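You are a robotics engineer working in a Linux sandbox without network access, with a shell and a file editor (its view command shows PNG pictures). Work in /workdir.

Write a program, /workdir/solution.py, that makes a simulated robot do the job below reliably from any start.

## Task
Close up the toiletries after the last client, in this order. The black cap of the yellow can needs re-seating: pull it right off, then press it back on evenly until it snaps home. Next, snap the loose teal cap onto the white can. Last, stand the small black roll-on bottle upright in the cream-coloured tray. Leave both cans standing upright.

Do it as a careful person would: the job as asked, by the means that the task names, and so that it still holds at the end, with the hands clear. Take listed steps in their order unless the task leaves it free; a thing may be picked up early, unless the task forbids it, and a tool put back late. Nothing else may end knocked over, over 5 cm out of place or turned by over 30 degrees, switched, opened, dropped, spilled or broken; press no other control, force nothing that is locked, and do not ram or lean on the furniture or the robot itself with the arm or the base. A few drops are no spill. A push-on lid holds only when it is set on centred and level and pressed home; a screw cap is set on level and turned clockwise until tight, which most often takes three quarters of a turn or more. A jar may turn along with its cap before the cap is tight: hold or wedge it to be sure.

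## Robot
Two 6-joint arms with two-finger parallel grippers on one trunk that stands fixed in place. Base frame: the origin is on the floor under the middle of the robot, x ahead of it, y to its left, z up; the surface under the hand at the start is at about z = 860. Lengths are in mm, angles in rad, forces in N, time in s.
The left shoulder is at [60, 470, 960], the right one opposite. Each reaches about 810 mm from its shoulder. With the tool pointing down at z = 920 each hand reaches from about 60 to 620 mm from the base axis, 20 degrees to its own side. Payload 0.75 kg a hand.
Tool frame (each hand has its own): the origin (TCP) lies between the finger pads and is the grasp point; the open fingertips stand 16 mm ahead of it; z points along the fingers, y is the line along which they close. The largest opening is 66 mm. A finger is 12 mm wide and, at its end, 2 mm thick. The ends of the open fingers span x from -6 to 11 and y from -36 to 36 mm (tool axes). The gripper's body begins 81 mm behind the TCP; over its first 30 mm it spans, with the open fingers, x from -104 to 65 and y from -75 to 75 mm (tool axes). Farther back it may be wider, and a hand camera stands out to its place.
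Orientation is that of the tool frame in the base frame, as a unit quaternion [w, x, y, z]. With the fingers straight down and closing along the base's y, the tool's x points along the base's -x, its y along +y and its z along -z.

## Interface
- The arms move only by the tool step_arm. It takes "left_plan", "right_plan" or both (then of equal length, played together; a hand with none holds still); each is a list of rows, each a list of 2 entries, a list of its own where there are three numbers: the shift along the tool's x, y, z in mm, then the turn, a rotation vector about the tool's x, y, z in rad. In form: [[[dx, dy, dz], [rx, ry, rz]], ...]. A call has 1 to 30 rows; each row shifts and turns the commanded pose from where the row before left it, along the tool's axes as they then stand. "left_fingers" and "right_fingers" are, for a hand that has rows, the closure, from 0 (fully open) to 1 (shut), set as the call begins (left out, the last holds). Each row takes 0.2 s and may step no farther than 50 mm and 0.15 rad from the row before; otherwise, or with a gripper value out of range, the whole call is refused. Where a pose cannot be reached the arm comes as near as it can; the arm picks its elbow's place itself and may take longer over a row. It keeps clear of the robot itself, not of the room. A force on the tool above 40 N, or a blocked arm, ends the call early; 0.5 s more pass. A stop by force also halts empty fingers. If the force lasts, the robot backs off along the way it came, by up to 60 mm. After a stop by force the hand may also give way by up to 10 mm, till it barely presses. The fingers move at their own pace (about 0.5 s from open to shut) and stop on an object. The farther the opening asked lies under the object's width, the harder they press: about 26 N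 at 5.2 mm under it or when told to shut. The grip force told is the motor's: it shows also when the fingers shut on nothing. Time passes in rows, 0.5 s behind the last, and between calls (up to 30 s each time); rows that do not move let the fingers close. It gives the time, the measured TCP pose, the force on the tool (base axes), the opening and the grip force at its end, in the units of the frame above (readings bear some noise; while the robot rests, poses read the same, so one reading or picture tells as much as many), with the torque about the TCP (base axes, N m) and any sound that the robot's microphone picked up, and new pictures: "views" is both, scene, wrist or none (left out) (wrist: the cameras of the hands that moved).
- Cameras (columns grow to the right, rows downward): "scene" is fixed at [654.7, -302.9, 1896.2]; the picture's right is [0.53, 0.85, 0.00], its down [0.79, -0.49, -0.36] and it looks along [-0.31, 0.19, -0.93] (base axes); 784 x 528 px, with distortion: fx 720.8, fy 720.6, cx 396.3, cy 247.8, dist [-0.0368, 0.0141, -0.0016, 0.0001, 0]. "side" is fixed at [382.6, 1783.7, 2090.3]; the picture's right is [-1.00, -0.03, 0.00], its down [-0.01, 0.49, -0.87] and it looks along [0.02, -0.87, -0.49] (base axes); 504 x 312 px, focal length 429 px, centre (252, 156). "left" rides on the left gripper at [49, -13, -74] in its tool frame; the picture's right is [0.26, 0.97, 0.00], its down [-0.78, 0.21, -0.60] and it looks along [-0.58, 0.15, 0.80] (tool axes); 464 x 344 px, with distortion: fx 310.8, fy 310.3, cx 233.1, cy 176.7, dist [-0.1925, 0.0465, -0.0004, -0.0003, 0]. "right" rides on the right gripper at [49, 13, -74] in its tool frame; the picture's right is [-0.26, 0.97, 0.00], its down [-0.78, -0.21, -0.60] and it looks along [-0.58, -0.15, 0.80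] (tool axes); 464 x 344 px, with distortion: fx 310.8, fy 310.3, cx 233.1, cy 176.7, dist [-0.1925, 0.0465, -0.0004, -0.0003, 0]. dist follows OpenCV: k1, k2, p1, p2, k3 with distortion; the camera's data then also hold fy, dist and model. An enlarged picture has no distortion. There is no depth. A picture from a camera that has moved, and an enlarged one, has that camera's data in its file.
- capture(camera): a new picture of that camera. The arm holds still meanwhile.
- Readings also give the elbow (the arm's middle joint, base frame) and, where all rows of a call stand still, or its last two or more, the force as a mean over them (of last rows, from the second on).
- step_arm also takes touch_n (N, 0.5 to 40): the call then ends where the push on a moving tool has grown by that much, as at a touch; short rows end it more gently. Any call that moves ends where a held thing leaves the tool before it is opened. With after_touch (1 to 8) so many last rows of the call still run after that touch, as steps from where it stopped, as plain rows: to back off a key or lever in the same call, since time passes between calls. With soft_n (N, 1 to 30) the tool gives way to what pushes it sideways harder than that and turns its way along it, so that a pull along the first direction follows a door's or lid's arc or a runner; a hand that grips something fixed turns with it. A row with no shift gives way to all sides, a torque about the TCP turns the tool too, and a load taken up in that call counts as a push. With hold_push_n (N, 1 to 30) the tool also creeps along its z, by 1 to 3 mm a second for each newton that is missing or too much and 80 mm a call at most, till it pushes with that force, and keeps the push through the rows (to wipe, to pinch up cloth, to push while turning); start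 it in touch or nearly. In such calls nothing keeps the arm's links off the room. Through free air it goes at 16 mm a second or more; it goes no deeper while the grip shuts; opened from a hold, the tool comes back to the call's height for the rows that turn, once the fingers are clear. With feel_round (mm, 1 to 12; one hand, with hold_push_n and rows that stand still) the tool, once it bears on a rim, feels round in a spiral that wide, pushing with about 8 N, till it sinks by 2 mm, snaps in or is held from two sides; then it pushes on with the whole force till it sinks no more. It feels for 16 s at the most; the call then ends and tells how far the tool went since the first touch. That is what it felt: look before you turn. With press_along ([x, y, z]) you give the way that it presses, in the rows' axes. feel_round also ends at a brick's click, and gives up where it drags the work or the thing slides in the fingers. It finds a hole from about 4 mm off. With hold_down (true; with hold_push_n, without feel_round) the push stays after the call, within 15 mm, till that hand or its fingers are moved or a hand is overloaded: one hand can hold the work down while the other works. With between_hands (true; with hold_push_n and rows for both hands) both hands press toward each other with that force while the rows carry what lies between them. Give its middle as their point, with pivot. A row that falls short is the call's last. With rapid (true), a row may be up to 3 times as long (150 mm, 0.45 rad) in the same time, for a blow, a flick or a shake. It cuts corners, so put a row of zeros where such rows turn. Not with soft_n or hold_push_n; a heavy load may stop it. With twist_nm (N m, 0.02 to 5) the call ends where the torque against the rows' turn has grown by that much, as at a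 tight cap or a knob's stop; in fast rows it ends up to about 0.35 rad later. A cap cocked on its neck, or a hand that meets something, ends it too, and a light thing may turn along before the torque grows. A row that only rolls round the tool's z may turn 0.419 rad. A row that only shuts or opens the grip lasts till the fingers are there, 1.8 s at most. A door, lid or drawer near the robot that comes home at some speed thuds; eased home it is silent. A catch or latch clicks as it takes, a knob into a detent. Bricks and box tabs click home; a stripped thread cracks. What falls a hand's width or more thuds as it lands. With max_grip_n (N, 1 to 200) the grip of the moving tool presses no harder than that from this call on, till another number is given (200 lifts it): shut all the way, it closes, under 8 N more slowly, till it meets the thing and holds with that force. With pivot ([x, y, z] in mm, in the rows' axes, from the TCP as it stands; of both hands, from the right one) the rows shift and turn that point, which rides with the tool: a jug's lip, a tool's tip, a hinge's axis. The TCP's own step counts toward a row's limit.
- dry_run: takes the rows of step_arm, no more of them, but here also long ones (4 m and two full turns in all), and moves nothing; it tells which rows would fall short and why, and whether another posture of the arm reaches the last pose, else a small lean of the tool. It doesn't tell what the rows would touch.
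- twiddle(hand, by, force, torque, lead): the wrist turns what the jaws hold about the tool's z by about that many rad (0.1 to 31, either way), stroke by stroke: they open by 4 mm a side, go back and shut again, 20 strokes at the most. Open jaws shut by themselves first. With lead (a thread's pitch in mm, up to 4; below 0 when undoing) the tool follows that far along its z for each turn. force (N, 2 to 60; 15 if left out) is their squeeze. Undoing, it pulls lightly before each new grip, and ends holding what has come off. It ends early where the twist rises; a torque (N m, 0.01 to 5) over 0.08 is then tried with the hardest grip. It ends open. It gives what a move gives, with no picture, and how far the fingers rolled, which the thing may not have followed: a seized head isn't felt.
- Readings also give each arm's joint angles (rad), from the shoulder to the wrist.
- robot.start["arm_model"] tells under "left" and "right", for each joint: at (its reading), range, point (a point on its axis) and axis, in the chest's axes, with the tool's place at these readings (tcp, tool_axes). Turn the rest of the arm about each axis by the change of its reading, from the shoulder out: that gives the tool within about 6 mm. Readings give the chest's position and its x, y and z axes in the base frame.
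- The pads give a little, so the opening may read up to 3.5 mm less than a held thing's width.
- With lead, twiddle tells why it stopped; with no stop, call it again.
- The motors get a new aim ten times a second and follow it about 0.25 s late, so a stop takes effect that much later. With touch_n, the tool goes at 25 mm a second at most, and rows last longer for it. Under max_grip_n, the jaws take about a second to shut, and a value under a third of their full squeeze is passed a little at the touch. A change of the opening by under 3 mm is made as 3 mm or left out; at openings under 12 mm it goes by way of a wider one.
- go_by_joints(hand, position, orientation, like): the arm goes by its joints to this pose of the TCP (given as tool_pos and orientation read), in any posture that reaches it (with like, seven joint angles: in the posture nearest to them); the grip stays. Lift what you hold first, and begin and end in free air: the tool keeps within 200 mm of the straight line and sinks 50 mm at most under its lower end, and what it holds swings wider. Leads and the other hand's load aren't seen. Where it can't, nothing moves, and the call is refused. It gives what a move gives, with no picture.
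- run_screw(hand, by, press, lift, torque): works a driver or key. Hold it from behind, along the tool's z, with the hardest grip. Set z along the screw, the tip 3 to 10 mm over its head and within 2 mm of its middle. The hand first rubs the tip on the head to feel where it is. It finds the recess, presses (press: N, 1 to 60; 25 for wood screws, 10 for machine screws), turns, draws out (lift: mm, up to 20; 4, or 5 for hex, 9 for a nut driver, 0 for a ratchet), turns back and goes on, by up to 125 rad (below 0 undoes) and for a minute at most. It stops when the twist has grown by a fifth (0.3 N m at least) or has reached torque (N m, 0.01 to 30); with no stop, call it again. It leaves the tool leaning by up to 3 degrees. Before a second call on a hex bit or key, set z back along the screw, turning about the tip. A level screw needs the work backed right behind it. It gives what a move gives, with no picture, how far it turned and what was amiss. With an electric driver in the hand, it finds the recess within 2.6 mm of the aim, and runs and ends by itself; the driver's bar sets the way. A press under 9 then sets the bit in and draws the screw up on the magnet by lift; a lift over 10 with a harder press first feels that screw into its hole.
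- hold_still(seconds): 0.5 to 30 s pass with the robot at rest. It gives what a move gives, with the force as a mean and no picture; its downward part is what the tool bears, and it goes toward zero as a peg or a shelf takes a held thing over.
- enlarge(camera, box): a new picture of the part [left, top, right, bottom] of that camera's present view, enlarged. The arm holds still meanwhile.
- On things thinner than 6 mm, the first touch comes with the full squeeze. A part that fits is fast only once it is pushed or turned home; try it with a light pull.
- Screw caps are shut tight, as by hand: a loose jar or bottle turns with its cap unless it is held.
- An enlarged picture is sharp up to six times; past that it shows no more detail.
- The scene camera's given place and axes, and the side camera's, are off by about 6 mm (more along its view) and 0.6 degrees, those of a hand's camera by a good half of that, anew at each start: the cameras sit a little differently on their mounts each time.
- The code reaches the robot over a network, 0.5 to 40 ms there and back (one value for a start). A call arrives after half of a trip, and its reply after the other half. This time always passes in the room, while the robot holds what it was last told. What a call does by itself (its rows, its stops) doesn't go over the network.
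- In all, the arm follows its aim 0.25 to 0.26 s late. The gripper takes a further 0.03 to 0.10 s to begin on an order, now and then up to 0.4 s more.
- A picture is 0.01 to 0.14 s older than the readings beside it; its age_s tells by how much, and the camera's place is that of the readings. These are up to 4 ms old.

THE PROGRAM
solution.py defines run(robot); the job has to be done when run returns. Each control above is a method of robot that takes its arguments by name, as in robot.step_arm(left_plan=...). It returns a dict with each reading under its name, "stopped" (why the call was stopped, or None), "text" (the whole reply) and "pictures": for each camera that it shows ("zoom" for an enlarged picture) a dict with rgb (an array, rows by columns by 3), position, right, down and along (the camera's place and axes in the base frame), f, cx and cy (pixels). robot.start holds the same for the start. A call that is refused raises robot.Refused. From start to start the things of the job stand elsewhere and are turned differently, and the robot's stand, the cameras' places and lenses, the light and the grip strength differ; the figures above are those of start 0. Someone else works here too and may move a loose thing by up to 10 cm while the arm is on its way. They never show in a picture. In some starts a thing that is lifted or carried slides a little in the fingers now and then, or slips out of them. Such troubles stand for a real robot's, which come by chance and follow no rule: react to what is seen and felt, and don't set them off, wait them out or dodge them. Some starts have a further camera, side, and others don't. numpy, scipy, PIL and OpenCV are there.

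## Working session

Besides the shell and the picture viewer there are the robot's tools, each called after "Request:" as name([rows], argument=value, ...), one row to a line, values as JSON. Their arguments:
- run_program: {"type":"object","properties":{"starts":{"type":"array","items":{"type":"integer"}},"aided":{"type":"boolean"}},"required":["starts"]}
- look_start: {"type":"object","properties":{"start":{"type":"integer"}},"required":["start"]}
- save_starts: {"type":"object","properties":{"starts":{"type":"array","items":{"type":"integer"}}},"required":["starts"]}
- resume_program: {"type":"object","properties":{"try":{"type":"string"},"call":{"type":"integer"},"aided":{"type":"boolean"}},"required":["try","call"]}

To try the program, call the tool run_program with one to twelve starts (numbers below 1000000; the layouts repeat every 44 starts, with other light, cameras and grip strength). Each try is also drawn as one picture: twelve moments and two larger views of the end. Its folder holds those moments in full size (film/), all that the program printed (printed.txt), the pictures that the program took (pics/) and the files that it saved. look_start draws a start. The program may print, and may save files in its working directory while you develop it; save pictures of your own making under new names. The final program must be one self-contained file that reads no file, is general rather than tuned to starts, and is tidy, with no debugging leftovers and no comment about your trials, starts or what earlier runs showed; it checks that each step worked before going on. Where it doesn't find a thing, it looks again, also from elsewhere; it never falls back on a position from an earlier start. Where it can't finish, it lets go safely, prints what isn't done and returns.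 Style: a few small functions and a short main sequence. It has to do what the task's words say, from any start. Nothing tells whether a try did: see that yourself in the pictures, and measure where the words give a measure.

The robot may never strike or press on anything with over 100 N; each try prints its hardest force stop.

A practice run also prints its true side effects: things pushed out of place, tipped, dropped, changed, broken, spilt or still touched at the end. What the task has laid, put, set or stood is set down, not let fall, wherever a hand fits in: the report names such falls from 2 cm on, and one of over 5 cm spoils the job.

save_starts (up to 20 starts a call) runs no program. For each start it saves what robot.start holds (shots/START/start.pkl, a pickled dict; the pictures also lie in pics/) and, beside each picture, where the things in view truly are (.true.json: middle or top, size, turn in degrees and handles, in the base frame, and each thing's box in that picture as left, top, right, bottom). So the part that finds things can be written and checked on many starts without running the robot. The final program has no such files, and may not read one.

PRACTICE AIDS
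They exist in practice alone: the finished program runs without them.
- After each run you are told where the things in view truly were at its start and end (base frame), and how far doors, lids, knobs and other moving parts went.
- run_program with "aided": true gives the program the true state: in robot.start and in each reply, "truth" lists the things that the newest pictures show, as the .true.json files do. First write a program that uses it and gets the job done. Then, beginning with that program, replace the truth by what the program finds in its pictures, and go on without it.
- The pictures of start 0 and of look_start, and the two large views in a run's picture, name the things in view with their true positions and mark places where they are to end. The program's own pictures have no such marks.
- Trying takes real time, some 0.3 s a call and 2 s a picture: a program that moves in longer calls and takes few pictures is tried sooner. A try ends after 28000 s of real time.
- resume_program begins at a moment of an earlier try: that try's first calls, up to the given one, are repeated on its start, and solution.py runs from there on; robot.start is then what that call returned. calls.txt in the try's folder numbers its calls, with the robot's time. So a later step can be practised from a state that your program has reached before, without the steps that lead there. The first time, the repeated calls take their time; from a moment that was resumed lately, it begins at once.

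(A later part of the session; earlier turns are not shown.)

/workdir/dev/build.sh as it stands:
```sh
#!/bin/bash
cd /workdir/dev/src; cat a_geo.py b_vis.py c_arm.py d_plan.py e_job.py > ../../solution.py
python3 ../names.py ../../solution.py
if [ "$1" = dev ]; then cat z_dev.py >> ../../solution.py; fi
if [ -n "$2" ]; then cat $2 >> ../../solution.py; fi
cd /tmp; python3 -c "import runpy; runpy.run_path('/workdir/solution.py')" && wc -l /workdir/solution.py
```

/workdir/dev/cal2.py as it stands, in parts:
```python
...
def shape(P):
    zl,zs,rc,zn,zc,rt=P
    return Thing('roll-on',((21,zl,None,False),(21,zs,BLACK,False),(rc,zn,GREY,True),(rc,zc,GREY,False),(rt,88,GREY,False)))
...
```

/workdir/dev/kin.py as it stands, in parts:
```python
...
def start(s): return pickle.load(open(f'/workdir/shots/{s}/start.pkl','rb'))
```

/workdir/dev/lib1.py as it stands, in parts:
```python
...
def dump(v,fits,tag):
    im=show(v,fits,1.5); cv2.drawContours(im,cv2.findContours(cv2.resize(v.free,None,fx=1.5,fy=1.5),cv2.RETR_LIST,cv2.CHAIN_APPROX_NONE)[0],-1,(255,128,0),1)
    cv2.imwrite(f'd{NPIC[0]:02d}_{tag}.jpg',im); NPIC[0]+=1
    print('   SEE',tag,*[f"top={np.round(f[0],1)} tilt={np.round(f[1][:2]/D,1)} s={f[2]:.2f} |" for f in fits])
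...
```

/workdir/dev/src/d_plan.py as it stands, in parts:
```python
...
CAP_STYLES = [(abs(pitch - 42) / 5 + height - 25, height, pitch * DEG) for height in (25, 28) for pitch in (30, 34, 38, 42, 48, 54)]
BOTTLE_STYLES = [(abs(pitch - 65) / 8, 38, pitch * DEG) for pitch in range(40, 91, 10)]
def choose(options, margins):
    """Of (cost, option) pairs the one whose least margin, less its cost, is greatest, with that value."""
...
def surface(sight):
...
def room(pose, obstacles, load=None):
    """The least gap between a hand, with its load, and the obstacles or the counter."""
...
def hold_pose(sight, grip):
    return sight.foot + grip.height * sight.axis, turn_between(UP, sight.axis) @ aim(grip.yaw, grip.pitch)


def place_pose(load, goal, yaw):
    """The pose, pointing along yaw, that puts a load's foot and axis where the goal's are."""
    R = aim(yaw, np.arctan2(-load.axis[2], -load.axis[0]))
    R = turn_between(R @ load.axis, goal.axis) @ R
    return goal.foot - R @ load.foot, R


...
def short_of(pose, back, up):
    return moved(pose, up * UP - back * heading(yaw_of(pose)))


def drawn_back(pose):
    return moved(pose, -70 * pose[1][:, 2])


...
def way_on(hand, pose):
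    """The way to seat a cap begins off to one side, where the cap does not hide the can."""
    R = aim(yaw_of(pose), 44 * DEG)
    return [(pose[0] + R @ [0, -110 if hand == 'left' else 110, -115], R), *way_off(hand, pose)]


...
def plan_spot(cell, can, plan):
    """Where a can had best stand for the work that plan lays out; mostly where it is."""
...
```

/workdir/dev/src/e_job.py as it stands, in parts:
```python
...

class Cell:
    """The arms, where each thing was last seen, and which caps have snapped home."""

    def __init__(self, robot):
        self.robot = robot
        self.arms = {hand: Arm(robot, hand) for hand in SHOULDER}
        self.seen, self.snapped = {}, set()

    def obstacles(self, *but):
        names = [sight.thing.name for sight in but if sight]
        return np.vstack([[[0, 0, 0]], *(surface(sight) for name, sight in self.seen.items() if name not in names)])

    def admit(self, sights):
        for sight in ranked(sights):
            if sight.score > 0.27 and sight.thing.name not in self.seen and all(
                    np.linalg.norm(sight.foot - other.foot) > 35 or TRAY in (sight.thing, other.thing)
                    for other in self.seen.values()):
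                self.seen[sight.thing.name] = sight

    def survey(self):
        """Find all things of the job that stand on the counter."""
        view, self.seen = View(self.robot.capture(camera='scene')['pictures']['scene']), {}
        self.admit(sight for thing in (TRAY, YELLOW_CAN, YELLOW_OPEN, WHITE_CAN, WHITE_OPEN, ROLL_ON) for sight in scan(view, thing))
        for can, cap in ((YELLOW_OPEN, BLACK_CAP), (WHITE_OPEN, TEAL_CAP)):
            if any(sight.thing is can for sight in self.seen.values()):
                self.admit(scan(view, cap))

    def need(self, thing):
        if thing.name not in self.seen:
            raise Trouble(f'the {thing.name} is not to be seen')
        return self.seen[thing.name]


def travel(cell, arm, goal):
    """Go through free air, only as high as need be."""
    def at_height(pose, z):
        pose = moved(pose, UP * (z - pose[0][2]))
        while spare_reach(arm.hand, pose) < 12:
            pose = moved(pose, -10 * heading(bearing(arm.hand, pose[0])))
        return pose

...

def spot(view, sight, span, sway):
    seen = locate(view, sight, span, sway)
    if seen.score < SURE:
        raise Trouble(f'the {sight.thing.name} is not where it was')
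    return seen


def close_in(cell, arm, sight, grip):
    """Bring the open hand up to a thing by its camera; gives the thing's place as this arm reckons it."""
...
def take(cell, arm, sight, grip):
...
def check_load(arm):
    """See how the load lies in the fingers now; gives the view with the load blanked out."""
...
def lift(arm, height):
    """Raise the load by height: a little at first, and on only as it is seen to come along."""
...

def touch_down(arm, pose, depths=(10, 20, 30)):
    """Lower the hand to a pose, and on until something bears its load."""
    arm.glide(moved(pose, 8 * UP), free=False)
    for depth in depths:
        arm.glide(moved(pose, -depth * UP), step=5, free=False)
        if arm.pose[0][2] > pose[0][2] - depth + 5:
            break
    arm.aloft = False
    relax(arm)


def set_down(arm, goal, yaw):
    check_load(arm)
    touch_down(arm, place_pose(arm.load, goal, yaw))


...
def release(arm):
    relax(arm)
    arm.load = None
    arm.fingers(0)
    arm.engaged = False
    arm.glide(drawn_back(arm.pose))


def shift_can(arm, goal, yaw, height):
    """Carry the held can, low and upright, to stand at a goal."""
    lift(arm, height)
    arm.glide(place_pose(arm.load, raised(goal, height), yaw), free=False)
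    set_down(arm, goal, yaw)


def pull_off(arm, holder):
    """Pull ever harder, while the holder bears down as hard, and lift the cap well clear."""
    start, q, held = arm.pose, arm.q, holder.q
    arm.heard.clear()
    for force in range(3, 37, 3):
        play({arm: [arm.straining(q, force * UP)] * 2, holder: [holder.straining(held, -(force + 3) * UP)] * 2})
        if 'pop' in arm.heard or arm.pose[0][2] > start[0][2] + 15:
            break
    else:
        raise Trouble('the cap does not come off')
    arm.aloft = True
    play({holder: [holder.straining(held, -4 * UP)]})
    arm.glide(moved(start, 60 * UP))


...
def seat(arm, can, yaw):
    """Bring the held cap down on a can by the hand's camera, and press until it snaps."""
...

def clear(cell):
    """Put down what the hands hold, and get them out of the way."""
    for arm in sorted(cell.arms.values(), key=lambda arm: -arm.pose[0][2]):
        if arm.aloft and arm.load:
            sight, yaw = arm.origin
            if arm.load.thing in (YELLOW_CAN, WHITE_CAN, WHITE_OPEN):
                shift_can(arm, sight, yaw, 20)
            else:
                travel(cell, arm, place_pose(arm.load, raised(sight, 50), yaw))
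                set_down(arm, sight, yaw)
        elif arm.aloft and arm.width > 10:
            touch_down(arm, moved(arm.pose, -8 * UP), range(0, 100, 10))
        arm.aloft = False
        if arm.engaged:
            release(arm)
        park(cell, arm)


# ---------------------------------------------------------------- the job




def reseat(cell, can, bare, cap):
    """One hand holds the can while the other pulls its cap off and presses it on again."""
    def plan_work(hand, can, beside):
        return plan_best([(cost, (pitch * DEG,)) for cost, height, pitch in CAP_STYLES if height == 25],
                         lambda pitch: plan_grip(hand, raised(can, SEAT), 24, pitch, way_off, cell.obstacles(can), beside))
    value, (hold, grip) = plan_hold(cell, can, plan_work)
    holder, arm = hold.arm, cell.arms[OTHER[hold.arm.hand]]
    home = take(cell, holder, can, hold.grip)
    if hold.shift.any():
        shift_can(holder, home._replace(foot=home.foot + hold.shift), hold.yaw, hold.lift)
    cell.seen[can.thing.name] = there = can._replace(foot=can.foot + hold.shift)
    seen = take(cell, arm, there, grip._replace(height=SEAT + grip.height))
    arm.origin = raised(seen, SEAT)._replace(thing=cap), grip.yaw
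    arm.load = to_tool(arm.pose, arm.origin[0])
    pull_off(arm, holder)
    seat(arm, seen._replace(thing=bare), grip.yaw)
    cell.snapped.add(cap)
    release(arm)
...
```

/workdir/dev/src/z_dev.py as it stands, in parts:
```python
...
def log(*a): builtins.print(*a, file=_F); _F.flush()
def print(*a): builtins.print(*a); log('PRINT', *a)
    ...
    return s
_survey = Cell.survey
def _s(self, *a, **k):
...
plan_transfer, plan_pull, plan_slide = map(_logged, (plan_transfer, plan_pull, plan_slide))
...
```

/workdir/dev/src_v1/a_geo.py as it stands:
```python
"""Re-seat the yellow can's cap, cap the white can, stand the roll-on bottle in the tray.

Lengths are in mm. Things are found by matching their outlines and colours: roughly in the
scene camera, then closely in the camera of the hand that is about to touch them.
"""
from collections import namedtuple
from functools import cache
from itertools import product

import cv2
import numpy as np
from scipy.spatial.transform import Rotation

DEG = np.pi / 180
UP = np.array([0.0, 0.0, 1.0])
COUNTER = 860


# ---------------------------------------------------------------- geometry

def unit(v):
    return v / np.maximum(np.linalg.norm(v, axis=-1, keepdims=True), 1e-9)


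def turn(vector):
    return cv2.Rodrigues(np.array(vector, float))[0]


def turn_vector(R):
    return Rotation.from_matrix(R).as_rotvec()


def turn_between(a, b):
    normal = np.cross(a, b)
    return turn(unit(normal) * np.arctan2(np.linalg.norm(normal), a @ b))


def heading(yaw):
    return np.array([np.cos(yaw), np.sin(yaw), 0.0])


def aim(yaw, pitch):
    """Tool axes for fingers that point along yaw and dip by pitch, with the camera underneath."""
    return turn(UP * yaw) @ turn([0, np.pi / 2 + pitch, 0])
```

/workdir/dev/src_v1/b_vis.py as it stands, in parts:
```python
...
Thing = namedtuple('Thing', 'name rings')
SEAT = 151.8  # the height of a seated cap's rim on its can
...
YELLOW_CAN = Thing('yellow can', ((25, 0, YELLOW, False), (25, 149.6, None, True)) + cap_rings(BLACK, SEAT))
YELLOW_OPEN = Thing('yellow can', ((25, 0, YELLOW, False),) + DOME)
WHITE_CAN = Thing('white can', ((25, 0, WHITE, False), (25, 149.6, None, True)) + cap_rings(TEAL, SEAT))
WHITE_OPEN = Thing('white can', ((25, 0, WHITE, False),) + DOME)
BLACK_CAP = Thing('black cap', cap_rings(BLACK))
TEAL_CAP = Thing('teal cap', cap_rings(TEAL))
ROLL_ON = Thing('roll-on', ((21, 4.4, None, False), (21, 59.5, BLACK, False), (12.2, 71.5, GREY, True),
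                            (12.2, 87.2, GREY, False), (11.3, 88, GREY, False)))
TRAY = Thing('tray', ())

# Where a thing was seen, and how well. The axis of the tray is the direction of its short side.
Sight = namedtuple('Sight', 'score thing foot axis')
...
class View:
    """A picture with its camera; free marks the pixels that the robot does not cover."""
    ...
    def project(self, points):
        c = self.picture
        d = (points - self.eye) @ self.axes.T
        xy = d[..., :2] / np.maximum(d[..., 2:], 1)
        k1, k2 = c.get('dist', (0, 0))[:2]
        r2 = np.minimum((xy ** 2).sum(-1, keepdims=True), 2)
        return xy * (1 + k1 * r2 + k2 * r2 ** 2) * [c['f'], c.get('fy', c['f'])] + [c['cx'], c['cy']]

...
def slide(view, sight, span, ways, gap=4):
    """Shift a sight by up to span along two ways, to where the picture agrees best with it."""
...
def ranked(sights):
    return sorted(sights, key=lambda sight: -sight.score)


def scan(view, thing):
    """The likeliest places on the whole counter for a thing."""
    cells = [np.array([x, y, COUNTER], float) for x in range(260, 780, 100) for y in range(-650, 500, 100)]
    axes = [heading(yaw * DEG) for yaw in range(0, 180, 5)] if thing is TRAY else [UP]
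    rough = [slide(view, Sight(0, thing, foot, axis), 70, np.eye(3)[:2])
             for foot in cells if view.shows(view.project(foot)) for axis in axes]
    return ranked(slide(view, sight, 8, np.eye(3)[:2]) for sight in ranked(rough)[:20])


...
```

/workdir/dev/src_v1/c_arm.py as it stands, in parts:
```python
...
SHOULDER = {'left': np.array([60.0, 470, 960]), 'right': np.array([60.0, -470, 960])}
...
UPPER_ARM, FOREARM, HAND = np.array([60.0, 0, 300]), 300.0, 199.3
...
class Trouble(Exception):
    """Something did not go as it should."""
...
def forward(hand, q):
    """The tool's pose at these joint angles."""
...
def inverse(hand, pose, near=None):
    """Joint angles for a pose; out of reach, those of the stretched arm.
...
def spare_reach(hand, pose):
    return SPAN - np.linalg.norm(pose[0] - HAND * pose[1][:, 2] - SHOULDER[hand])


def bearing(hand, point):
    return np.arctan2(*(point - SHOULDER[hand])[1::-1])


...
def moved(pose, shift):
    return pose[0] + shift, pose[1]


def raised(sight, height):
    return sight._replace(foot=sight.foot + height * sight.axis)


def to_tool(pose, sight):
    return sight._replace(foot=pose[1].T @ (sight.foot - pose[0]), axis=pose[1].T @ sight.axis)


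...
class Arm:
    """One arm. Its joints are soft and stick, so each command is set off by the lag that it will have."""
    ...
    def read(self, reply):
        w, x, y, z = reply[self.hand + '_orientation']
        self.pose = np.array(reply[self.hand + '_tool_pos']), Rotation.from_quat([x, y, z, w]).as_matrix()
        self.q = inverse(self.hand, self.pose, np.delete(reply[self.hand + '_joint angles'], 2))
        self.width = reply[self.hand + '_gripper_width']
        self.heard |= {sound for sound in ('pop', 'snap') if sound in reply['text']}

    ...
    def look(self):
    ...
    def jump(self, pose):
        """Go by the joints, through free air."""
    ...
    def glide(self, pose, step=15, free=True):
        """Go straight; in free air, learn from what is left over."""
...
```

```bash
cd /workdir/dev/src; python3 - <<'E'
s=open('e_job.py').read()
a=s.index('class Cell:'); b=s.index('def spot(view')
s=s[:a]+'''class Cell:
    """The arms, where each thing was last seen, where slid cans belong, and which caps have snapped home."""

    def __init__(self, robot):
        self.robot = robot
        self.arms = {hand: Arm(robot, hand) for hand in SHOULDER}
        self.seen, self.before, self.homes, self.snapped = {}, {}, {}, set()

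    def obstacles(self, *but):
        """Points on the other things, and on a fence beyond the last of them that stands for the wall."""
        names = [sight.thing.name for sight in but if sight]
        wall = min([-640, *(sight.foot[1] - 110 for sight in self.seen.values())])
        fence = list(product(range(200, 700, 40), [wall], range(880, 1100, 40)))
        return np.vstack([fence, *(surface(sight) for name, sight in self.seen.items() if name not in names)])

    def views(self):
        """Views of the counter, as (view, fixed camera): the handiest first."""
        for camera in ('scene', 'side'):
            if camera in self.robot.start['pictures']:
                yield View(self.robot.capture(camera=camera)['pictures'][camera]), camera
        for arm in self.arms.values():
            for swing, (radius, pitch) in product((60, 30, 0), ((300, 90), (400, 65))):
                travel(self, arm, perch(arm.hand, swing, radius, pitch))
                yield arm.look(), None
            park(self, arm)

    def confirm(self, view, camera, sight):
        """Whether a sight holds up; a doubtful one is checked in an enlarged picture."""
        if camera is None or not 0.2 < sight.score < 0.4:
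            return sight.score > 0.3
        size = np.array(view.free.shape[::-1]) // 3
        corner = np.clip(view.project(surface(sight)).mean(0) - size / 2, 0, 2 * size).astype(int)
        zoom = self.robot.enlarge(camera=camera, box=np.r_[corner, corner + size].tolist())['pictures']['zoom']
        return slide(View(zoom, view.beige), sight, 10, LEVEL, 2).score > 0.3

    def admit(self, view, camera, *things):
        """Add those of these things that a view shows; a place where the thing stood before goes first."""
        sights = [sight for thing in things if thing.name not in self.seen for sight in scan(view, thing)]
        for sight in sorted(sights, key=lambda s: -s.score - 0.15 * (apart(s, self.before.get(s.thing.name)) < 30)):
            vacant = all(apart(sight, other) > 35 or TRAY in (sight.thing, other.thing) for other in self.seen.values())
            if sight.thing.name not in self.seen and vacant and self.confirm(view, camera, sight):
                self.seen[sight.thing.name] = sight

    def shows(self, thing):
        return any(sight.thing is thing for sight in self.seen.values())

    def survey(self):
        """Find all things of the job, from as many places as it takes."""
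        self.before, self.seen = self.seen, {}
        for view in self.views():
            self.admit(*view, TRAY, ROLL_ON, YELLOW_CAN, WHITE_CAN, WHITE_OPEN)
            self.admit(*view, YELLOW_OPEN)
            caps = [cap for _, bare, cap in (YELLOW_SET, WHITE_SET) if self.shows(bare)]
            self.admit(*view, *caps)
            if len(self.seen) == 4 + len(caps):
                break

    def need(self, thing):
        if thing.name not in self.seen:
            raise Trouble(f'the {thing.name} is not to be seen')
        return self.seen[thing.name]


def travel(cell, arm, goal):
    """Go through free air, only as high as need be; near the wall the elbow has little headroom."""
    def at_height(pose, z):
        pose = moved(pose, UP * (min(z, ceiling(pose[0])) - pose[0][2]))
        while spare_reach(arm.hand, pose) < 25:
            pose = moved(pose, -10 * heading(bearing(arm.hand, pose[0])))
        return pose

    def margins(z):
        for q in np.linspace(*(inverse(arm.hand, at_height(pose, z)) for pose in (arm.pose, goal)), 12):
            yield room(forward(arm.hand, q), obstacles, arm.load) - 8
    obstacles = cell.obstacles(arm.load)
    z = choose([(lift / 20, max(arm.pose[0][2], goal[0][2]) + lift) for lift in range(0, 200, 30)], margins)[1]
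    for pose in (at_height(arm.pose, z), at_height(goal, z)):
        if min(np.linalg.norm(pose[0] - end[0]) for end in (arm.pose, goal)) > 20:
            arm.jump(pose)
    arm.jump(goal)


def ceiling(point):
    return 1050 if point[1] < -380 else np.inf


def perch(hand, swing, radius, pitch):
    """A pose above all things, swung from straight ahead toward the other arm; angles in degrees."""
    yaw = -np.sign(SHOULDER[hand][1]) * swing * DEG
    point = SHOULDER[hand] + radius * heading(yaw)
    return np.r_[point[:2], min(1150, ceiling(point))], aim(yaw, pitch * DEG)


def park(cell, arm):
    """Fold an arm in over the robot's base, out of the scene camera's way."""
    pose = perch(arm.hand, 90, 285, 90)
    if np.linalg.norm(arm.pose[0] - pose[0]) > 50:
        travel(cell, arm, pose)


'''+s[b:]
s=s.replace('def touch_down(arm, pose, depths=(10, 20, 30)):','def touch_down(arm, pose, depths=range(6, 37, 6)):').replace('- depth + 5:','- depth + 4.5:')
a=s.index('def shift_can'); b=s.index('def pull_off')
s=s[:a]+s[b:]
a=s.index('def clear(cell)')
s=s[:a]+'''def clear(cell):
    """Put back what the hands hold, and get them out of the way."""
    for arm in sorted(cell.arms.values(), key=lambda arm: -arm.pose[0][2]):
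        if arm.aloft and arm.load:
            sight, yaw = arm.origin
            travel(cell, arm, place_pose(arm.load, raised(sight, 50), yaw))
            set_down(arm, sight, yaw)
        elif arm.aloft and arm.width > 10:
            touch_down(arm, moved(arm.pose, -8 * UP), range(0, 100, 10))
        arm.aloft = False
        if arm.engaged:
            release(arm)
        park(cell, arm)


# ---------------------------------------------------------------- the job

def feasible(plan):
    if plan[0] < -5:
        raise Trouble('there is no safe way to reach in')
    return plan[1]


def slide_can(cell, can, goal):
    """Slide a can over the counter, so that it cannot be dropped."""
    arm, first, last = feasible(plan_slide(cell, can, goal))
    seen = take(cell, arm, can, first)
    end = place_pose(arm.load, seen._replace(foot=seen.foot + goal.foot - can.foot), last.yaw)
    arm.glide(moved(end, 3 * UP), step=8, free=False)
    arm.glide(moved(end, -4 * UP), free=False)
    cell.seen[can.thing.name] = can._replace(foot=goal.foot)


def reseat(cell, can, bare, cap, holder, hold, arm, pull):
    """One hand holds the can while the other pulls its cap off and presses it on again."""
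    take(cell, holder, can, hold)
    seen = take(cell, arm, can, pull)
    arm.origin = raised(seen, SEAT)._replace(thing=cap), pull.yaw
    arm.load = to_tool(arm.pose, arm.origin[0])
    pull_off(arm, holder)
    seat(arm, seen._replace(thing=bare), pull.yaw)


def fit(cell, can, cap, arm, pick, place):
    """Put a loose cap on a can. The hand first visits the can, since the cap will hide it."""
    can = close_in(cell, arm, can, place._replace(height=SEAT + place.height))
    arm.glide(drawn_back(arm.pose))
    arm.engaged = False
    take(cell, arm, cap, pick)
    lift(arm, 40)
    above = hold_pose(raised(can, SEAT), place)
    travel(cell, arm, way_on(arm.hand, above)[0])
    if apart(raised(spot(check_load(arm), can, 20, 0.02), SEAT), raised(can, SEAT)) > 25:
        raise Trouble(f'the {can.thing.name} is not where it was')
    arm.glide(moved(above, 75 * UP))
    seat(arm, can, place.yaw)


def close_can(cell, closed, bare, cap):
    """Get a can's cap snapped home, or first slide the can to where the hands can do that."""
    can = cell.need(closed)
    loose = cell.need(cap) if can.thing is bare else None

    def plan(where):
        return plan_transfer(cell, loose, raised(where, SEAT), CAP_STYLES, way_on) if loose else plan_pull(cell, where)
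    where = plan_spot(cell, can, plan)
    if where is not can:
        cell.homes.setdefault(closed, can)
        return slide_can(cell, can, where)
    if loose:
        fit(cell, can, loose, *feasible(plan(can)))
    else:
        reseat(cell, can, bare, cap, *feasible(plan(can)))
    cell.snapped.add(cap)


def is_closed(cell, closed, bare, cap):
    return cap in cell.snapped and cell.shows(closed)


def put_back(cell, closed):
    slide_can(cell, cell.need(closed), cell.homes[closed])


def is_back(cell, closed):
    return closed not in cell.homes or apart(cell.homes[closed], cell.seen.get(closed.name)) < 25


def stow(cell):
    """Stand the roll-on in the middle of the tray."""
    bottle, tray = cell.need(ROLL_ON), cell.need(TRAY)
    goal = Sight(1, ROLL_ON, tray.foot + 4 * UP, UP)
    arm, pick, place = feasible(plan_transfer(cell, bottle, goal, BOTTLE_STYLES, way_up))
    seen = take(cell, arm, bottle, pick)
    goal = seen._replace(foot=goal.foot + seen.foot - bottle.foot)
    lift(arm, 70)
    above = place_pose(arm.load, raised(goal, 70), place.yaw)
    travel(cell, arm, short_of(above, 70, 0))
    find_tray(check_load(arm), tray._replace(foot=goal.foot - 4 * UP))
    arm.glide(above)
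    find_tray(check_load(arm), tray._replace(foot=goal.foot - 4 * UP))
    set_down(arm, goal, place.yaw)


def find_tray(view, tray):
    return slide(view, tray, 60, LEVEL)


def is_stowed(cell):
    if not (cell.shows(ROLL_ON) and cell.shows(TRAY)):
        return False
    bottle, tray = cell.need(ROLL_ON), cell.need(TRAY)
    offset = bottle.foot - tray.foot
    return abs(offset @ tray.axis) < 65 and abs(offset @ np.cross(UP, tray.axis)) < 80


# Each step: its name, whether it is done, the work toward it, and what both apply to.
Step = namedtuple('Step', 'name done work things')
STEPS = (Step('re-seating the black cap', is_closed, close_can, YELLOW_SET),
         Step('putting the yellow can back', is_back, put_back, (YELLOW_CAN,)),
         Step('capping the white can', is_closed, close_can, WHITE_SET),
         Step('putting the white can back', is_back, put_back, (WHITE_CAN,)),
         Step('standing the roll-on in the tray', is_stowed, stow, ()))


def attempt(action, *arguments):
    try:
        action(*arguments)
    except Trouble as trouble:
        print(f'Setback: {trouble}')
        return False
    return True


def take_stock(cell):
    clear(cell)
    cell.survey()
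    clear(cell)


def run(robot):
    cell, tries, undone = Cell(robot), Counter(), STEPS
    while any(attempt(take_stock, cell) for _ in range(4)):
        undone = [step for step in STEPS if not step.done(cell, *step.things)]
        step = next((step for step in undone if tries[step] < 7), None)
        if step is None:
            break
        tries[step] += 1
        attempt(step.work, cell, *step.things)
    print('Not done: ' + ', '.join(step.name for step in undone) if undone else 'All done')
'''
open('e_job.py','w').write(s)

s=open('a_geo.py').read()
s=s.replace('from collections import namedtuple','from collections import Counter, namedtuple').replace('COUNTER = 860','LEVEL = np.eye(3)[:2]\nWORKTOP = 860')
open('a_geo.py','w').write(s)
s=open('b_vis.py').read()
s=s.replace('COUNTER','WORKTOP').replace('np.eye(3)[:2]','LEVEL')
s=s.replace("TRAY = Thing('tray', ())\n","TRAY = Thing('tray', ())\nYELLOW_SET, WHITE_SET = (YELLOW_CAN, YELLOW_OPEN, BLACK_CAP), (WHITE_CAN, WHITE_OPEN, TEAL_CAP)\n")
s=s.replace('''    return ranked(slide(view, sight, 8, LEVEL) for sight in ranked(rough)[:20])
''','''    fine = ranked(slide(view, sight, 8, LEVEL) for sight in ranked(rough)[:20])
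    return [sight for k, sight in enumerate(fine) if all(apart(sight, better) > 20 for better in fine[:k])][:3]
''')
s=s.replace('''def scan(view''','''def apart(sight, other):
    return np.linalg.norm(sight.foot - other.foot) if other else np.inf


def scan(view''')
open('b_vis.py','w').write(s)
s=open('d_plan.py').read()
s=s.replace('COUNTER','WORKTOP')
open('d_plan.py','w').write(s)
s=open('z_dev.py').read()
s=s.replace('_survey = Cell.survey','''_find_tray = find_tray
def find_tray(view, tray):
    import pickle; pickle.dump((view.picture, view.beige, view.free, tray.foot, tray.axis), open(f'tray{_N[0]}.pkl', 'wb'))
    s = _find_tray(view, tray); log(f'      TRAY s={s.score:.2f} d={s.foot - tray.foot}'); return s
_confirm = Cell.confirm
def _c(self, view, camera, sight):
    r = _confirm(self, view, camera, sight)
    if 0.2 < sight.score < 0.4 or camera != 'scene': log(f'      CONFIRM {camera} {sight.thing.name} {sight.foot} {sight.score:.2f} {r}')
    return r
Cell.confirm = _c
_survey = Cell.survey''')
open('z_dev.py','w').write(s)
E
cd /workdir; dev/build.sh dev; cat > dev/t15.py <<'E'
exec(open('/workdir/dev/lib.py').read())
for r,z in ((250,1150),(285,1150),(300,1150)):
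  for sw in (90,60,30,0):
    p=perch('right',sw,r,90); q=inverse('right',p); R=turn(UP*q[0])@turn([0,q[1],0]); el=SHOULDER['right']+R@UPPER_ARM
    print(r,sw,p[0],el,p[0]-HAND*p[1][:,2],q.round(2))
E
python3 dev/t15.py
```

```text
undefined: [] unused: []
1158 /workdir/solution.py
250 90 [  60. -220. 1150.] [  60.  -507.5 1263.6] [  60.  -220.  1349.3] [ 1.6 -0.3  1.6  0.   1.9 -0. ]
250 60 [ 185.  -253.5 1150. ] [  41.2 -502.5 1263.6] [ 185.  -253.5 1349.3] [ 1.1 -0.3  1.6  0.   1.9 -0. ]
250 30 [ 276.5 -345.  1150. ] [  27.5 -488.8 1263.6] [ 276.5 -345.  1349.3] [ 0.5 -0.3  1.6 -0.   1.9  0. ]
250 0 [ 310. -470. 1050.] [  10.3 -470.  1261.9] [ 310.  -470.  1249.3] [ 0.  -0.4  2.   0.   1.5  0. ]
285 90 [  60. -185. 1150.] [  60.  -473.2 1265.9] [  60.  -185.  1349.3] [ 1.6 -0.2  1.5  0.   1.9 -0. ]
285 60 [ 202.5 -223.2 1150. ] [  58.4 -472.8 1265.9] [ 202.5 -223.2 1349.3] [ 1.1 -0.2  1.5  0.   1.9  0. ]
285 30 [ 306.8 -327.5 1150. ] [  57.2 -471.6 1265.9] [ 306.8 -327.5 1349.3] [ 0.5 -0.2  1.5 -0.   1.9 -0. ]
285 0 [ 345. -470. 1050.] [  45.4 -470.  1265.6] [ 345.  -470.  1249.3] [ 0.  -0.2  1.9  0.   1.5  0. ]
300 90 [  60. -170. 1150.] [  60.  -458.1 1265.7] [  60.  -170.  1349.3] [ 1.6 -0.2  1.4  0.   1.9  0. ]
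300 60 [ 210.  -210.2 1150. ] [  65.9 -459.7 1265.7] [ 210.  -210.2 1349.3] [ 1.1 -0.2  1.4  0.   1.9  0. ]
300 30 [ 319.8 -320.  1150. ] [  70.3 -464.1 1265.7] [ 319.8 -320.  1349.3] [ 0.5 -0.2  1.4 -0.   1.9 -0. ]
300 0 [ 360. -470. 1050.] [  60.5 -470.  1265.9] [ 360.  -470.  1249.3] [ 0.  -0.2  1.8  0.   1.5  0. ]
```

Request:
run_program(starts=[1,7,17,20,23,28,36,41], aided=true)

```text
start 1: the program ran to its end; ended at 207 s after 174 calls; force stops 2, the hardest at 40 N; side effects: none; picture: runs/023_start1/film.png
truly, at the start (base frame, mm): mousse can middle [563.0, -109.0, 950.0], turned 6.0 degrees; dry shampoo can middle [412.0, 149.0, 950.0], turned -72.0 degrees; roll on bottle middle [361.0, -334.0, 904.0], turned -107.0 degrees; sorting tray top [346.0, -145.0, 864.0], turned 47.0 degrees; bath sponge middle [400.0, -450.0, 876.0]; dry shampoo cap middle [390.0, 230.0, 884.0], turned -90.0 degrees; sorting tray middle [346.0, -145.0, 882.0], turned 47.0 degrees; mousse cap middle [563.0, -109.0, 1035.0], turned 6.0 degrees; glass cloth middle [652.0, -482.0, 863.0], its own corners [[534.0, -376.0, 863.0], [544.0, -593.0, 863.0], [763.0, -584.0, 863.0], [754.0, -367.0, 863.0]], 100% lying open; rechargeable battery middle [630.0, 88.0, 885.0], turned -90.0 degrees
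truly, at the end (base frame, mm): mousse can middle [554.0, -111.0, 950.0], turned 5.0 degrees; dry shampoo can middle [413.0, 149.0, 950.0], turned -72.0 degrees; roll on bottle middle [354.0, -141.0, 908.0], turned -122.0 degrees; sorting tray top [346.0, -145.0, 864.0], turned 47.0 degrees; dry shampoo cap middle [413.0, 149.0, 1035.0], turned -76.0 degrees; sorting tray middle [346.0, -145.0, 882.0], turned 47.0 degrees
truly, parts that move: battery charger switch turns from 0 (shut) to 20 (open) degrees: 0 at the start, 0 to 0 on the way, 0 at the end; wax warmer dial turns from 0 (shut) to 240 (open) degrees: 0 at the start, 0 to 0 on the way, 0 at the end; water flosser switch turns from 0 (shut) to 20 (open) degrees: -0 at the start, -0 to -0 on the way, -0 at the end; charger contact spring slides from 0 (shut) to 5 (open) mm: -0 at the start, -0 to -0 on the way, -0 at the end; lipstick drawer slides from 0 (shut) to 400 (open) mm: 0 at the start, 0 to 0 on the way, 0 at the end; battery drawer slides from 0 (shut) to 400 (open) mm: 0 at the start, 0 to 0 on the way, 0 at the end
Setback: stopped in row 2 (right hand): the force on the tool passed its limit at 40 N (the readings are from after the stop); the commanded pose is now the measured one
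Setback: stopped in row 2 (left hand): the force on the tool passed its limit at 40 N (the readings are from after the stop); the commanded pose is now the measured one
All done

start 7: the program ran to its end; ended at 279 s after 197 calls; force stops 0; side effects: none; picture: runs/023_start7/film.png
truly, at the start (base frame, mm): mousse can middle [614.0, -135.0, 950.0], turned 141.0 degrees; dry shampoo can middle [630.0, 22.0, 950.0], turned 36.0 degrees; roll on bottle middle [387.0, -474.0, 904.0], turned -153.0 degrees; sorting tray top [428.0, -260.0, 864.0], turned 163.0 degrees; sorting tray middle [428.0, -260.0, 882.0], turned 163.0 degrees; mousse cap middle [614.0, -135.0, 1035.0], turned 141.0 degrees; dry shampoo cap middle [490.0, 180.0, 884.0], turned -90.0 degrees; bath sponge middle [500.0, -500.0, 876.0]
truly, at the end (base frame, mm): mousse can middle [615.0, -136.0, 950.0], turned 141.0 degrees; dry shampoo can middle [629.0, 17.0, 950.0], turned 35.0 degrees; roll on bottle middle [433.0, -262.0, 908.0], turned -133.0 degrees; sorting tray top [428.0, -260.0, 864.0], turned 163.0 degrees
truly, parts that move: battery charger switch turns from 0 (shut) to 20 (open) degrees: 0 at the start, 0 to 0 on the way, 0 at the end; water flosser switch turns from 0 (shut) to 20 (open) degrees: -0 at the start, -0 to -0 on the way, -0 at the end; wax warmer dial turns from 0 (shut) to 240 (open) degrees: 0 at the start, 0 to 0 on the way, 0 at the end; charger contact spring slides from 0 (shut) to 5 (open) mm: -0 at the start, -0 to -0 on the way, -0 at the end; lipstick drawer slides from 0 (shut) to 400 (open) mm: 0 at the start, 0 to 0 on the way, 0 at the end
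All done

start 17: the program ran to its end; ended at 142 s after 127 calls; force stops 0; side effects: none; picture: runs/023_start17/film.png
truly, at the start (base frame, mm): mousse can middle [603.0, -72.0, 950.0], turned -147.0 degrees; dry shampoo can middle [596.0, 151.0, 950.0], turned -53.0 degrees; roll on bottle middle [522.0, -406.0, 904.0], turned 179.0 degrees; sorting tray top [647.0, -244.0, 864.0], turned -84.0 degrees; dry shampoo cap middle [490.0, 180.0, 884.0], turned -90.0 degrees; mousse cap middle [603.0, -72.0, 1035.0], turned -147.0 degrees; sorting tray middle [647.0, -244.0, 882.0], turned -84.0 degrees
truly, at the end (base frame, mm): mousse can middle [602.0, -72.0, 950.0], turned -148.0 degrees; dry shampoo can middle [596.0, 151.0, 950.0], turned -53.0 degrees; roll on bottle middle [656.0, -249.0, 908.0], turned -128.0 degrees; sorting tray top [647.0, -244.0, 864.0], turned -84.0 degrees
truly, parts that move: wax warmer dial turns from 0 (shut) to 240 (open) degrees: 0 at the start, 0 to 0 on the way, 0 at the end; battery charger switch turns from 0 (shut) to 20 (open) degrees: 0 at the start, 0 to 0 on the way, 0 at the end; charger contact spring slides from 0 (shut) to 5 (open) mm: -0 at the start, -0 to -0 on the way, -0 at the end; water flosser switch turns from 0 (shut) to 20 (open) degrees: -0 at the start, -0 to -0 on the way, -0 at the end
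All done

start 20: the program ran to its end; ended at 645 s after 573 calls; force stops 1, the hardest at 40 N; side effects: none; picture: runs/023_start20/film.png
truly, at the start (base frame, mm): mousse can middle [663.0, 47.0, 950.0], turned -26.0 degrees; dry shampoo can middle [650.0, 158.0, 950.0], turned -116.0 degrees; roll on bottle middle [409.0, -408.0, 904.0], turned 127.0 degrees; sorting tray top [639.0, -191.0, 864.0], turned -173.0 degrees; bath sponge middle [500.0, -450.0, 876.0]; dry shampoo cap middle [490.0, 230.0, 884.0], turned -90.0 degrees; mousse cap middle [663.0, 47.0, 1035.0], turned -26.0 degrees
truly, at the end (base frame, mm): mousse can middle [593.0, -13.0, 950.0], turned -27.0 degrees; dry shampoo can middle [646.0, 152.0, 950.0], turned -116.0 degrees; roll on bottle middle [654.0, -191.0, 908.0], turned 125.0 degrees
truly, parts that move: battery charger switch turns from 0 (shut) to 20 (open) degrees: 0 at the start, 0 to 0 on the way, 0 at the end; wax warmer dial turns from 0 (shut) to 240 (open) degrees: 0 at the start, 0 to 0 on the way, 0 at the end; charger contact spring slides from 0 (shut) to 5 (open) mm: -0 at the start, -0 to -0 on the way, -0 at the end; lipstick drawer slides from 0 (shut) to 400 (open) mm: 0 at the start, 0 to 0 on the way, 0 at the end; water flosser switch turns from 0 (shut) to 20 (open) degrees: -0 at the start, -0 to -0 on the way, -0 at the end
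Setback: stopped in row 2 (right hand): the force on the tool passed its limit at 40 N (the readings are from after the stop); the commanded pose is now the measured one
Setback: the yellow can is not where it was
Setback: the yellow can is not where it was
Setback: the yellow can is not where it was
Setback: the yellow can is not where it was
Setback: the yellow can is not to be seen
Setback: the yellow can is not to be seen
Setback: the yellow can is not to be seen
Setback: the yellow can is not to be seen
Setback: the yellow can is not to be seen
Setback: the yellow can is not to be seen
Setback: the yellow can is not to be seen
Setback: the yellow can is not to be seen
Not done: re-seating the black cap, putting the yellow can back

start 23: the program ran to its end; ended at 335 s after 251 calls; force stops 0; side effects: none; picture: runs/023_start23/film.png
truly, at the start (base frame, mm): mousse can middle [611.0, -146.0, 950.0], turned -171.0 degrees; dry shampoo can middle [476.0, 54.0, 950.0], turned 43.0 degrees; roll on bottle middle [392.0, -383.0, 904.0], turned -97.0 degrees; sorting tray top [435.0, -231.0, 864.0], turned -6.0 degrees; sorting tray middle [435.0, -231.0, 882.0], turned -6.0 degrees; dry shampoo cap middle [440.0, 180.0, 884.0], turned -90.0 degrees; mousse cap middle [611.0, -146.0, 1035.0], turned -171.0 degrees; bath sponge middle [450.0, -500.0, 876.0]
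truly, at the end (base frame, mm): mousse can middle [610.0, -142.0, 950.0], turned -172.0 degrees; dry shampoo can middle [474.0, 53.0, 950.0], turned 44.0 degrees; roll on bottle middle [442.0, -229.0, 908.0], turned -150.0 degrees; sorting tray top [435.0, -231.0, 864.0], turned -6.0 degrees; dry shampoo cap middle [474.0, 53.0, 1035.0], turned -73.0 degrees
truly, parts that move: battery charger switch turns from 0 (shut) to 20 (open) degrees: 0 at the start, 0 to 0 on the way, 0 at the end; water flosser switch turns from 0 (shut) to 20 (open) degrees: -0 at the start, -0 to -0 on the way, -0 at the end; wax warmer dial turns from 0 (shut) to 240 (open) degrees: 0 at the start, 0 to 0 on the way, 0 at the end; charger contact spring slides from 0 (shut) to 5 (open) mm: -0 at the start, -0 to -0 on the way, -0 at the end
Setback: the cap does not snap home
All done

start 28: the program ran to its end; ended at 409 s after 437 calls; force stops 0; side effects: dry shampoo tipped; dry shampoo was pushed out of place; picture: runs/023_start28/film.png
truly, at the start (base frame, mm): mousse can middle [537.0, -92.0, 950.0], turned 163.0 degrees; dry shampoo can middle [451.0, -29.0, 950.0], turned 68.0 degrees; roll on bottle middle [301.0, -357.0, 904.0], turned -172.0 degrees; sorting tray top [508.0, -268.0, 864.0], turned 163.0 degrees; mousse cap middle [537.0, -92.0, 1035.0], turned 163.0 degrees; dry shampoo cap middle [390.0, 180.0, 884.0], turned -90.0 degrees; sorting tray middle [508.0, -268.0, 882.0], turned 163.0 degrees; bath sponge middle [400.0, -500.0, 876.0]; rechargeable battery middle [630.0, 38.0, 885.0], turned -90.0 degrees; wax tin middle [620.0, 200.0, 895.0], turned -90.0 degrees; rechargeable battery middle [630.0, -26.0, 885.0], turned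 -90.0 degrees; rechargeable battery middle [650.0, 70.0, 885.0], turned -90.0 degrees
truly, at the end (base frame, mm): mousse can middle [540.0, -90.0, 950.0], turned 168.0 degrees; dry shampoo can middle [486.0, -140.0, 911.0], turned 3.0 degrees; roll on bottle middle [515.0, -302.0, 908.0], turned -176.0 degrees; sorting tray top [510.0, -304.0, 864.0], turned 170.0 degrees; dry shampoo cap middle [390.0, 180.0, 884.0], turned -90.0 degrees
truly, parts that move: battery charger switch turns from 0 (shut) to 20 (open) degrees: 0 at the start, 0 to 0 on the way, 0 at the end; wax warmer dial turns from 0 (shut) to 240 (open) degrees: 0 at the start, 0 to 0 on the way, 0 at the end; charger contact spring slides from 0 (shut) to 5 (open) mm: -0 at the start, -0 to -0 on the way, -0 at the end; nail lamp start button slides from 0 (shut) to 3 (open) mm: -0 at the start, -0 to -0 on the way, -0 at the end; UV steriliser start button slides from 0 (shut) to 3 (open) mm: -0 at the start, -0 to -0 on the way, -0 at the end; water flosser switch turns from 0 (shut) to 20 (open) degrees: -0 at the start, -0 to -0 on the way, -0 at the end; lipstick drawer slides from 0 (shut) to 400 (open) mm: 0 at the start, 0 to 0 on the way, 0 at the end
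Setback: the white can is not to be seen
Setback: the white can is not to be seen
Setback: the white can is not to be seen
Setback: the white can is not to be seen
Setback: the white can is not to be seen
Setback: the white can is not to be seen
Setback: the white can is not to be seen
Not done: capping the white can

start 36: the program ran to its end; ended at 218 s after 162 calls; force stops 0; side effects: none; picture: runs/023_start36/film.png
truly, at the start (base frame, mm): mousse can middle [582.0, -176.0, 950.0], turned -155.0 degrees; dry shampoo can middle [510.0, -6.0, 950.0], turned -3.0 degrees; roll on bottle middle [520.0, -430.0, 904.0], turned 157.0 degrees; sorting tray top [378.0, -259.0, 864.0], turned 180.0 degrees; sorting tray middle [378.0, -259.0, 882.0], turned 180.0 degrees; mousse cap middle [582.0, -176.0, 1035.0], turned -155.0 degrees; dry shampoo cap middle [440.0, 180.0, 884.0], turned -90.0 degrees; bath sponge middle [450.0, -500.0, 876.0]; teal gel nail stand middle [630.0, 400.0, 873.0], turned -90.0 degrees
truly, at the end (base frame, mm): mousse can middle [585.0, -173.0, 950.0], turned -157.0 degrees; dry shampoo can middle [511.0, -3.0, 950.0], turned -3.0 degrees; roll on bottle middle [392.0, -254.0, 908.0], turned 115.0 degrees; sorting tray top [378.0, -259.0, 864.0], turned 180.0 degrees; sorting tray middle [378.0, -259.0, 882.0], turned 180.0 degrees
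truly, parts that move: battery charger switch turns from 0 (shut) to 20 (open) degrees: 0 at the start, 0 to 0 on the way, 0 at the end; water flosser switch turns from 0 (shut) to 20 (open) degrees: -0 at the start, -0 to -0 on the way, -0 at the end; wax warmer dial turns from 0 (shut) to 240 (open) degrees: 0 at the start, 0 to 0 on the way, 0 at the end; charger contact spring slides from 0 (shut) to 5 (open) mm: -0 at the start, -0 to -0 on the way, -0 at the end
All done

start 41: the program ran to its end; ended at 152 s after 120 calls; force stops 0; side effects: none; picture: runs/023_start41/film.png
truly, at the start (base frame, mm): mousse can middle [561.0, -43.0, 950.0], turned -122.0 degrees; dry shampoo can middle [430.0, 65.0, 950.0], turned 68.0 degrees; roll on bottle middle [390.0, -353.0, 904.0], turned -171.0 degrees; sorting tray top [309.0, -169.0, 864.0], turned 95.0 degrees; bath sponge middle [400.0, -450.0, 876.0]; dry shampoo cap middle [390.0, 230.0, 884.0], turned -90.0 degrees; mousse cap middle [561.0, -43.0, 1035.0], turned -122.0 degrees; sorting tray middle [309.0, -169.0, 882.0], turned 95.0 degrees; glass cloth middle [652.0, -482.0, 863.0], its own corners [[534.0, -376.0, 863.0], [544.0, -593.0, 863.0], [763.0, -584.0, 863.0], [754.0, -367.0, 863.0]], 100% lying open; rechargeable battery middle [630.0, 88.0, 885.0], turned -90.0 degrees; rechargeable battery middle [630.0, 24.0, 885.0], turned -90.0 degrees
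truly, at the end (base frame, mm): mousse can middle [563.0, -43.0, 950.0], turned -121.0 degrees; dry shampoo can middle [429.0, 65.0, 950.0], turned 69.0 degrees; roll on bottle middle [310.0, -167.0, 908.0], turned -131.0 degrees; sorting tray top [309.0, -169.0, 864.0], turned 95.0 degrees; sorting tray middle [309.0, -169.0, 882.0], turned 95.0 degrees; dry shampoo cap middle [429.0, 65.0, 1035.0], turned -81.0 degrees
truly, parts that move: battery charger switch turns from 0 (shut) to 20 (open) degrees: 0 at the start, 0 to 0 on the way, 0 at the end; wax warmer dial turns from 0 (shut) to 240 (open) degrees: 0 at the start, 0 to 0 on the way, 0 at the end; charger contact spring slides from 0 (shut) to 5 (open) mm: -0 at the start, -0 to -0 on the way, -0 at the end; water flosser switch turns from 0 (shut) to 20 (open) degrees: -0 at the start, -0 to -0 on the way, -0 at the end
All done
```

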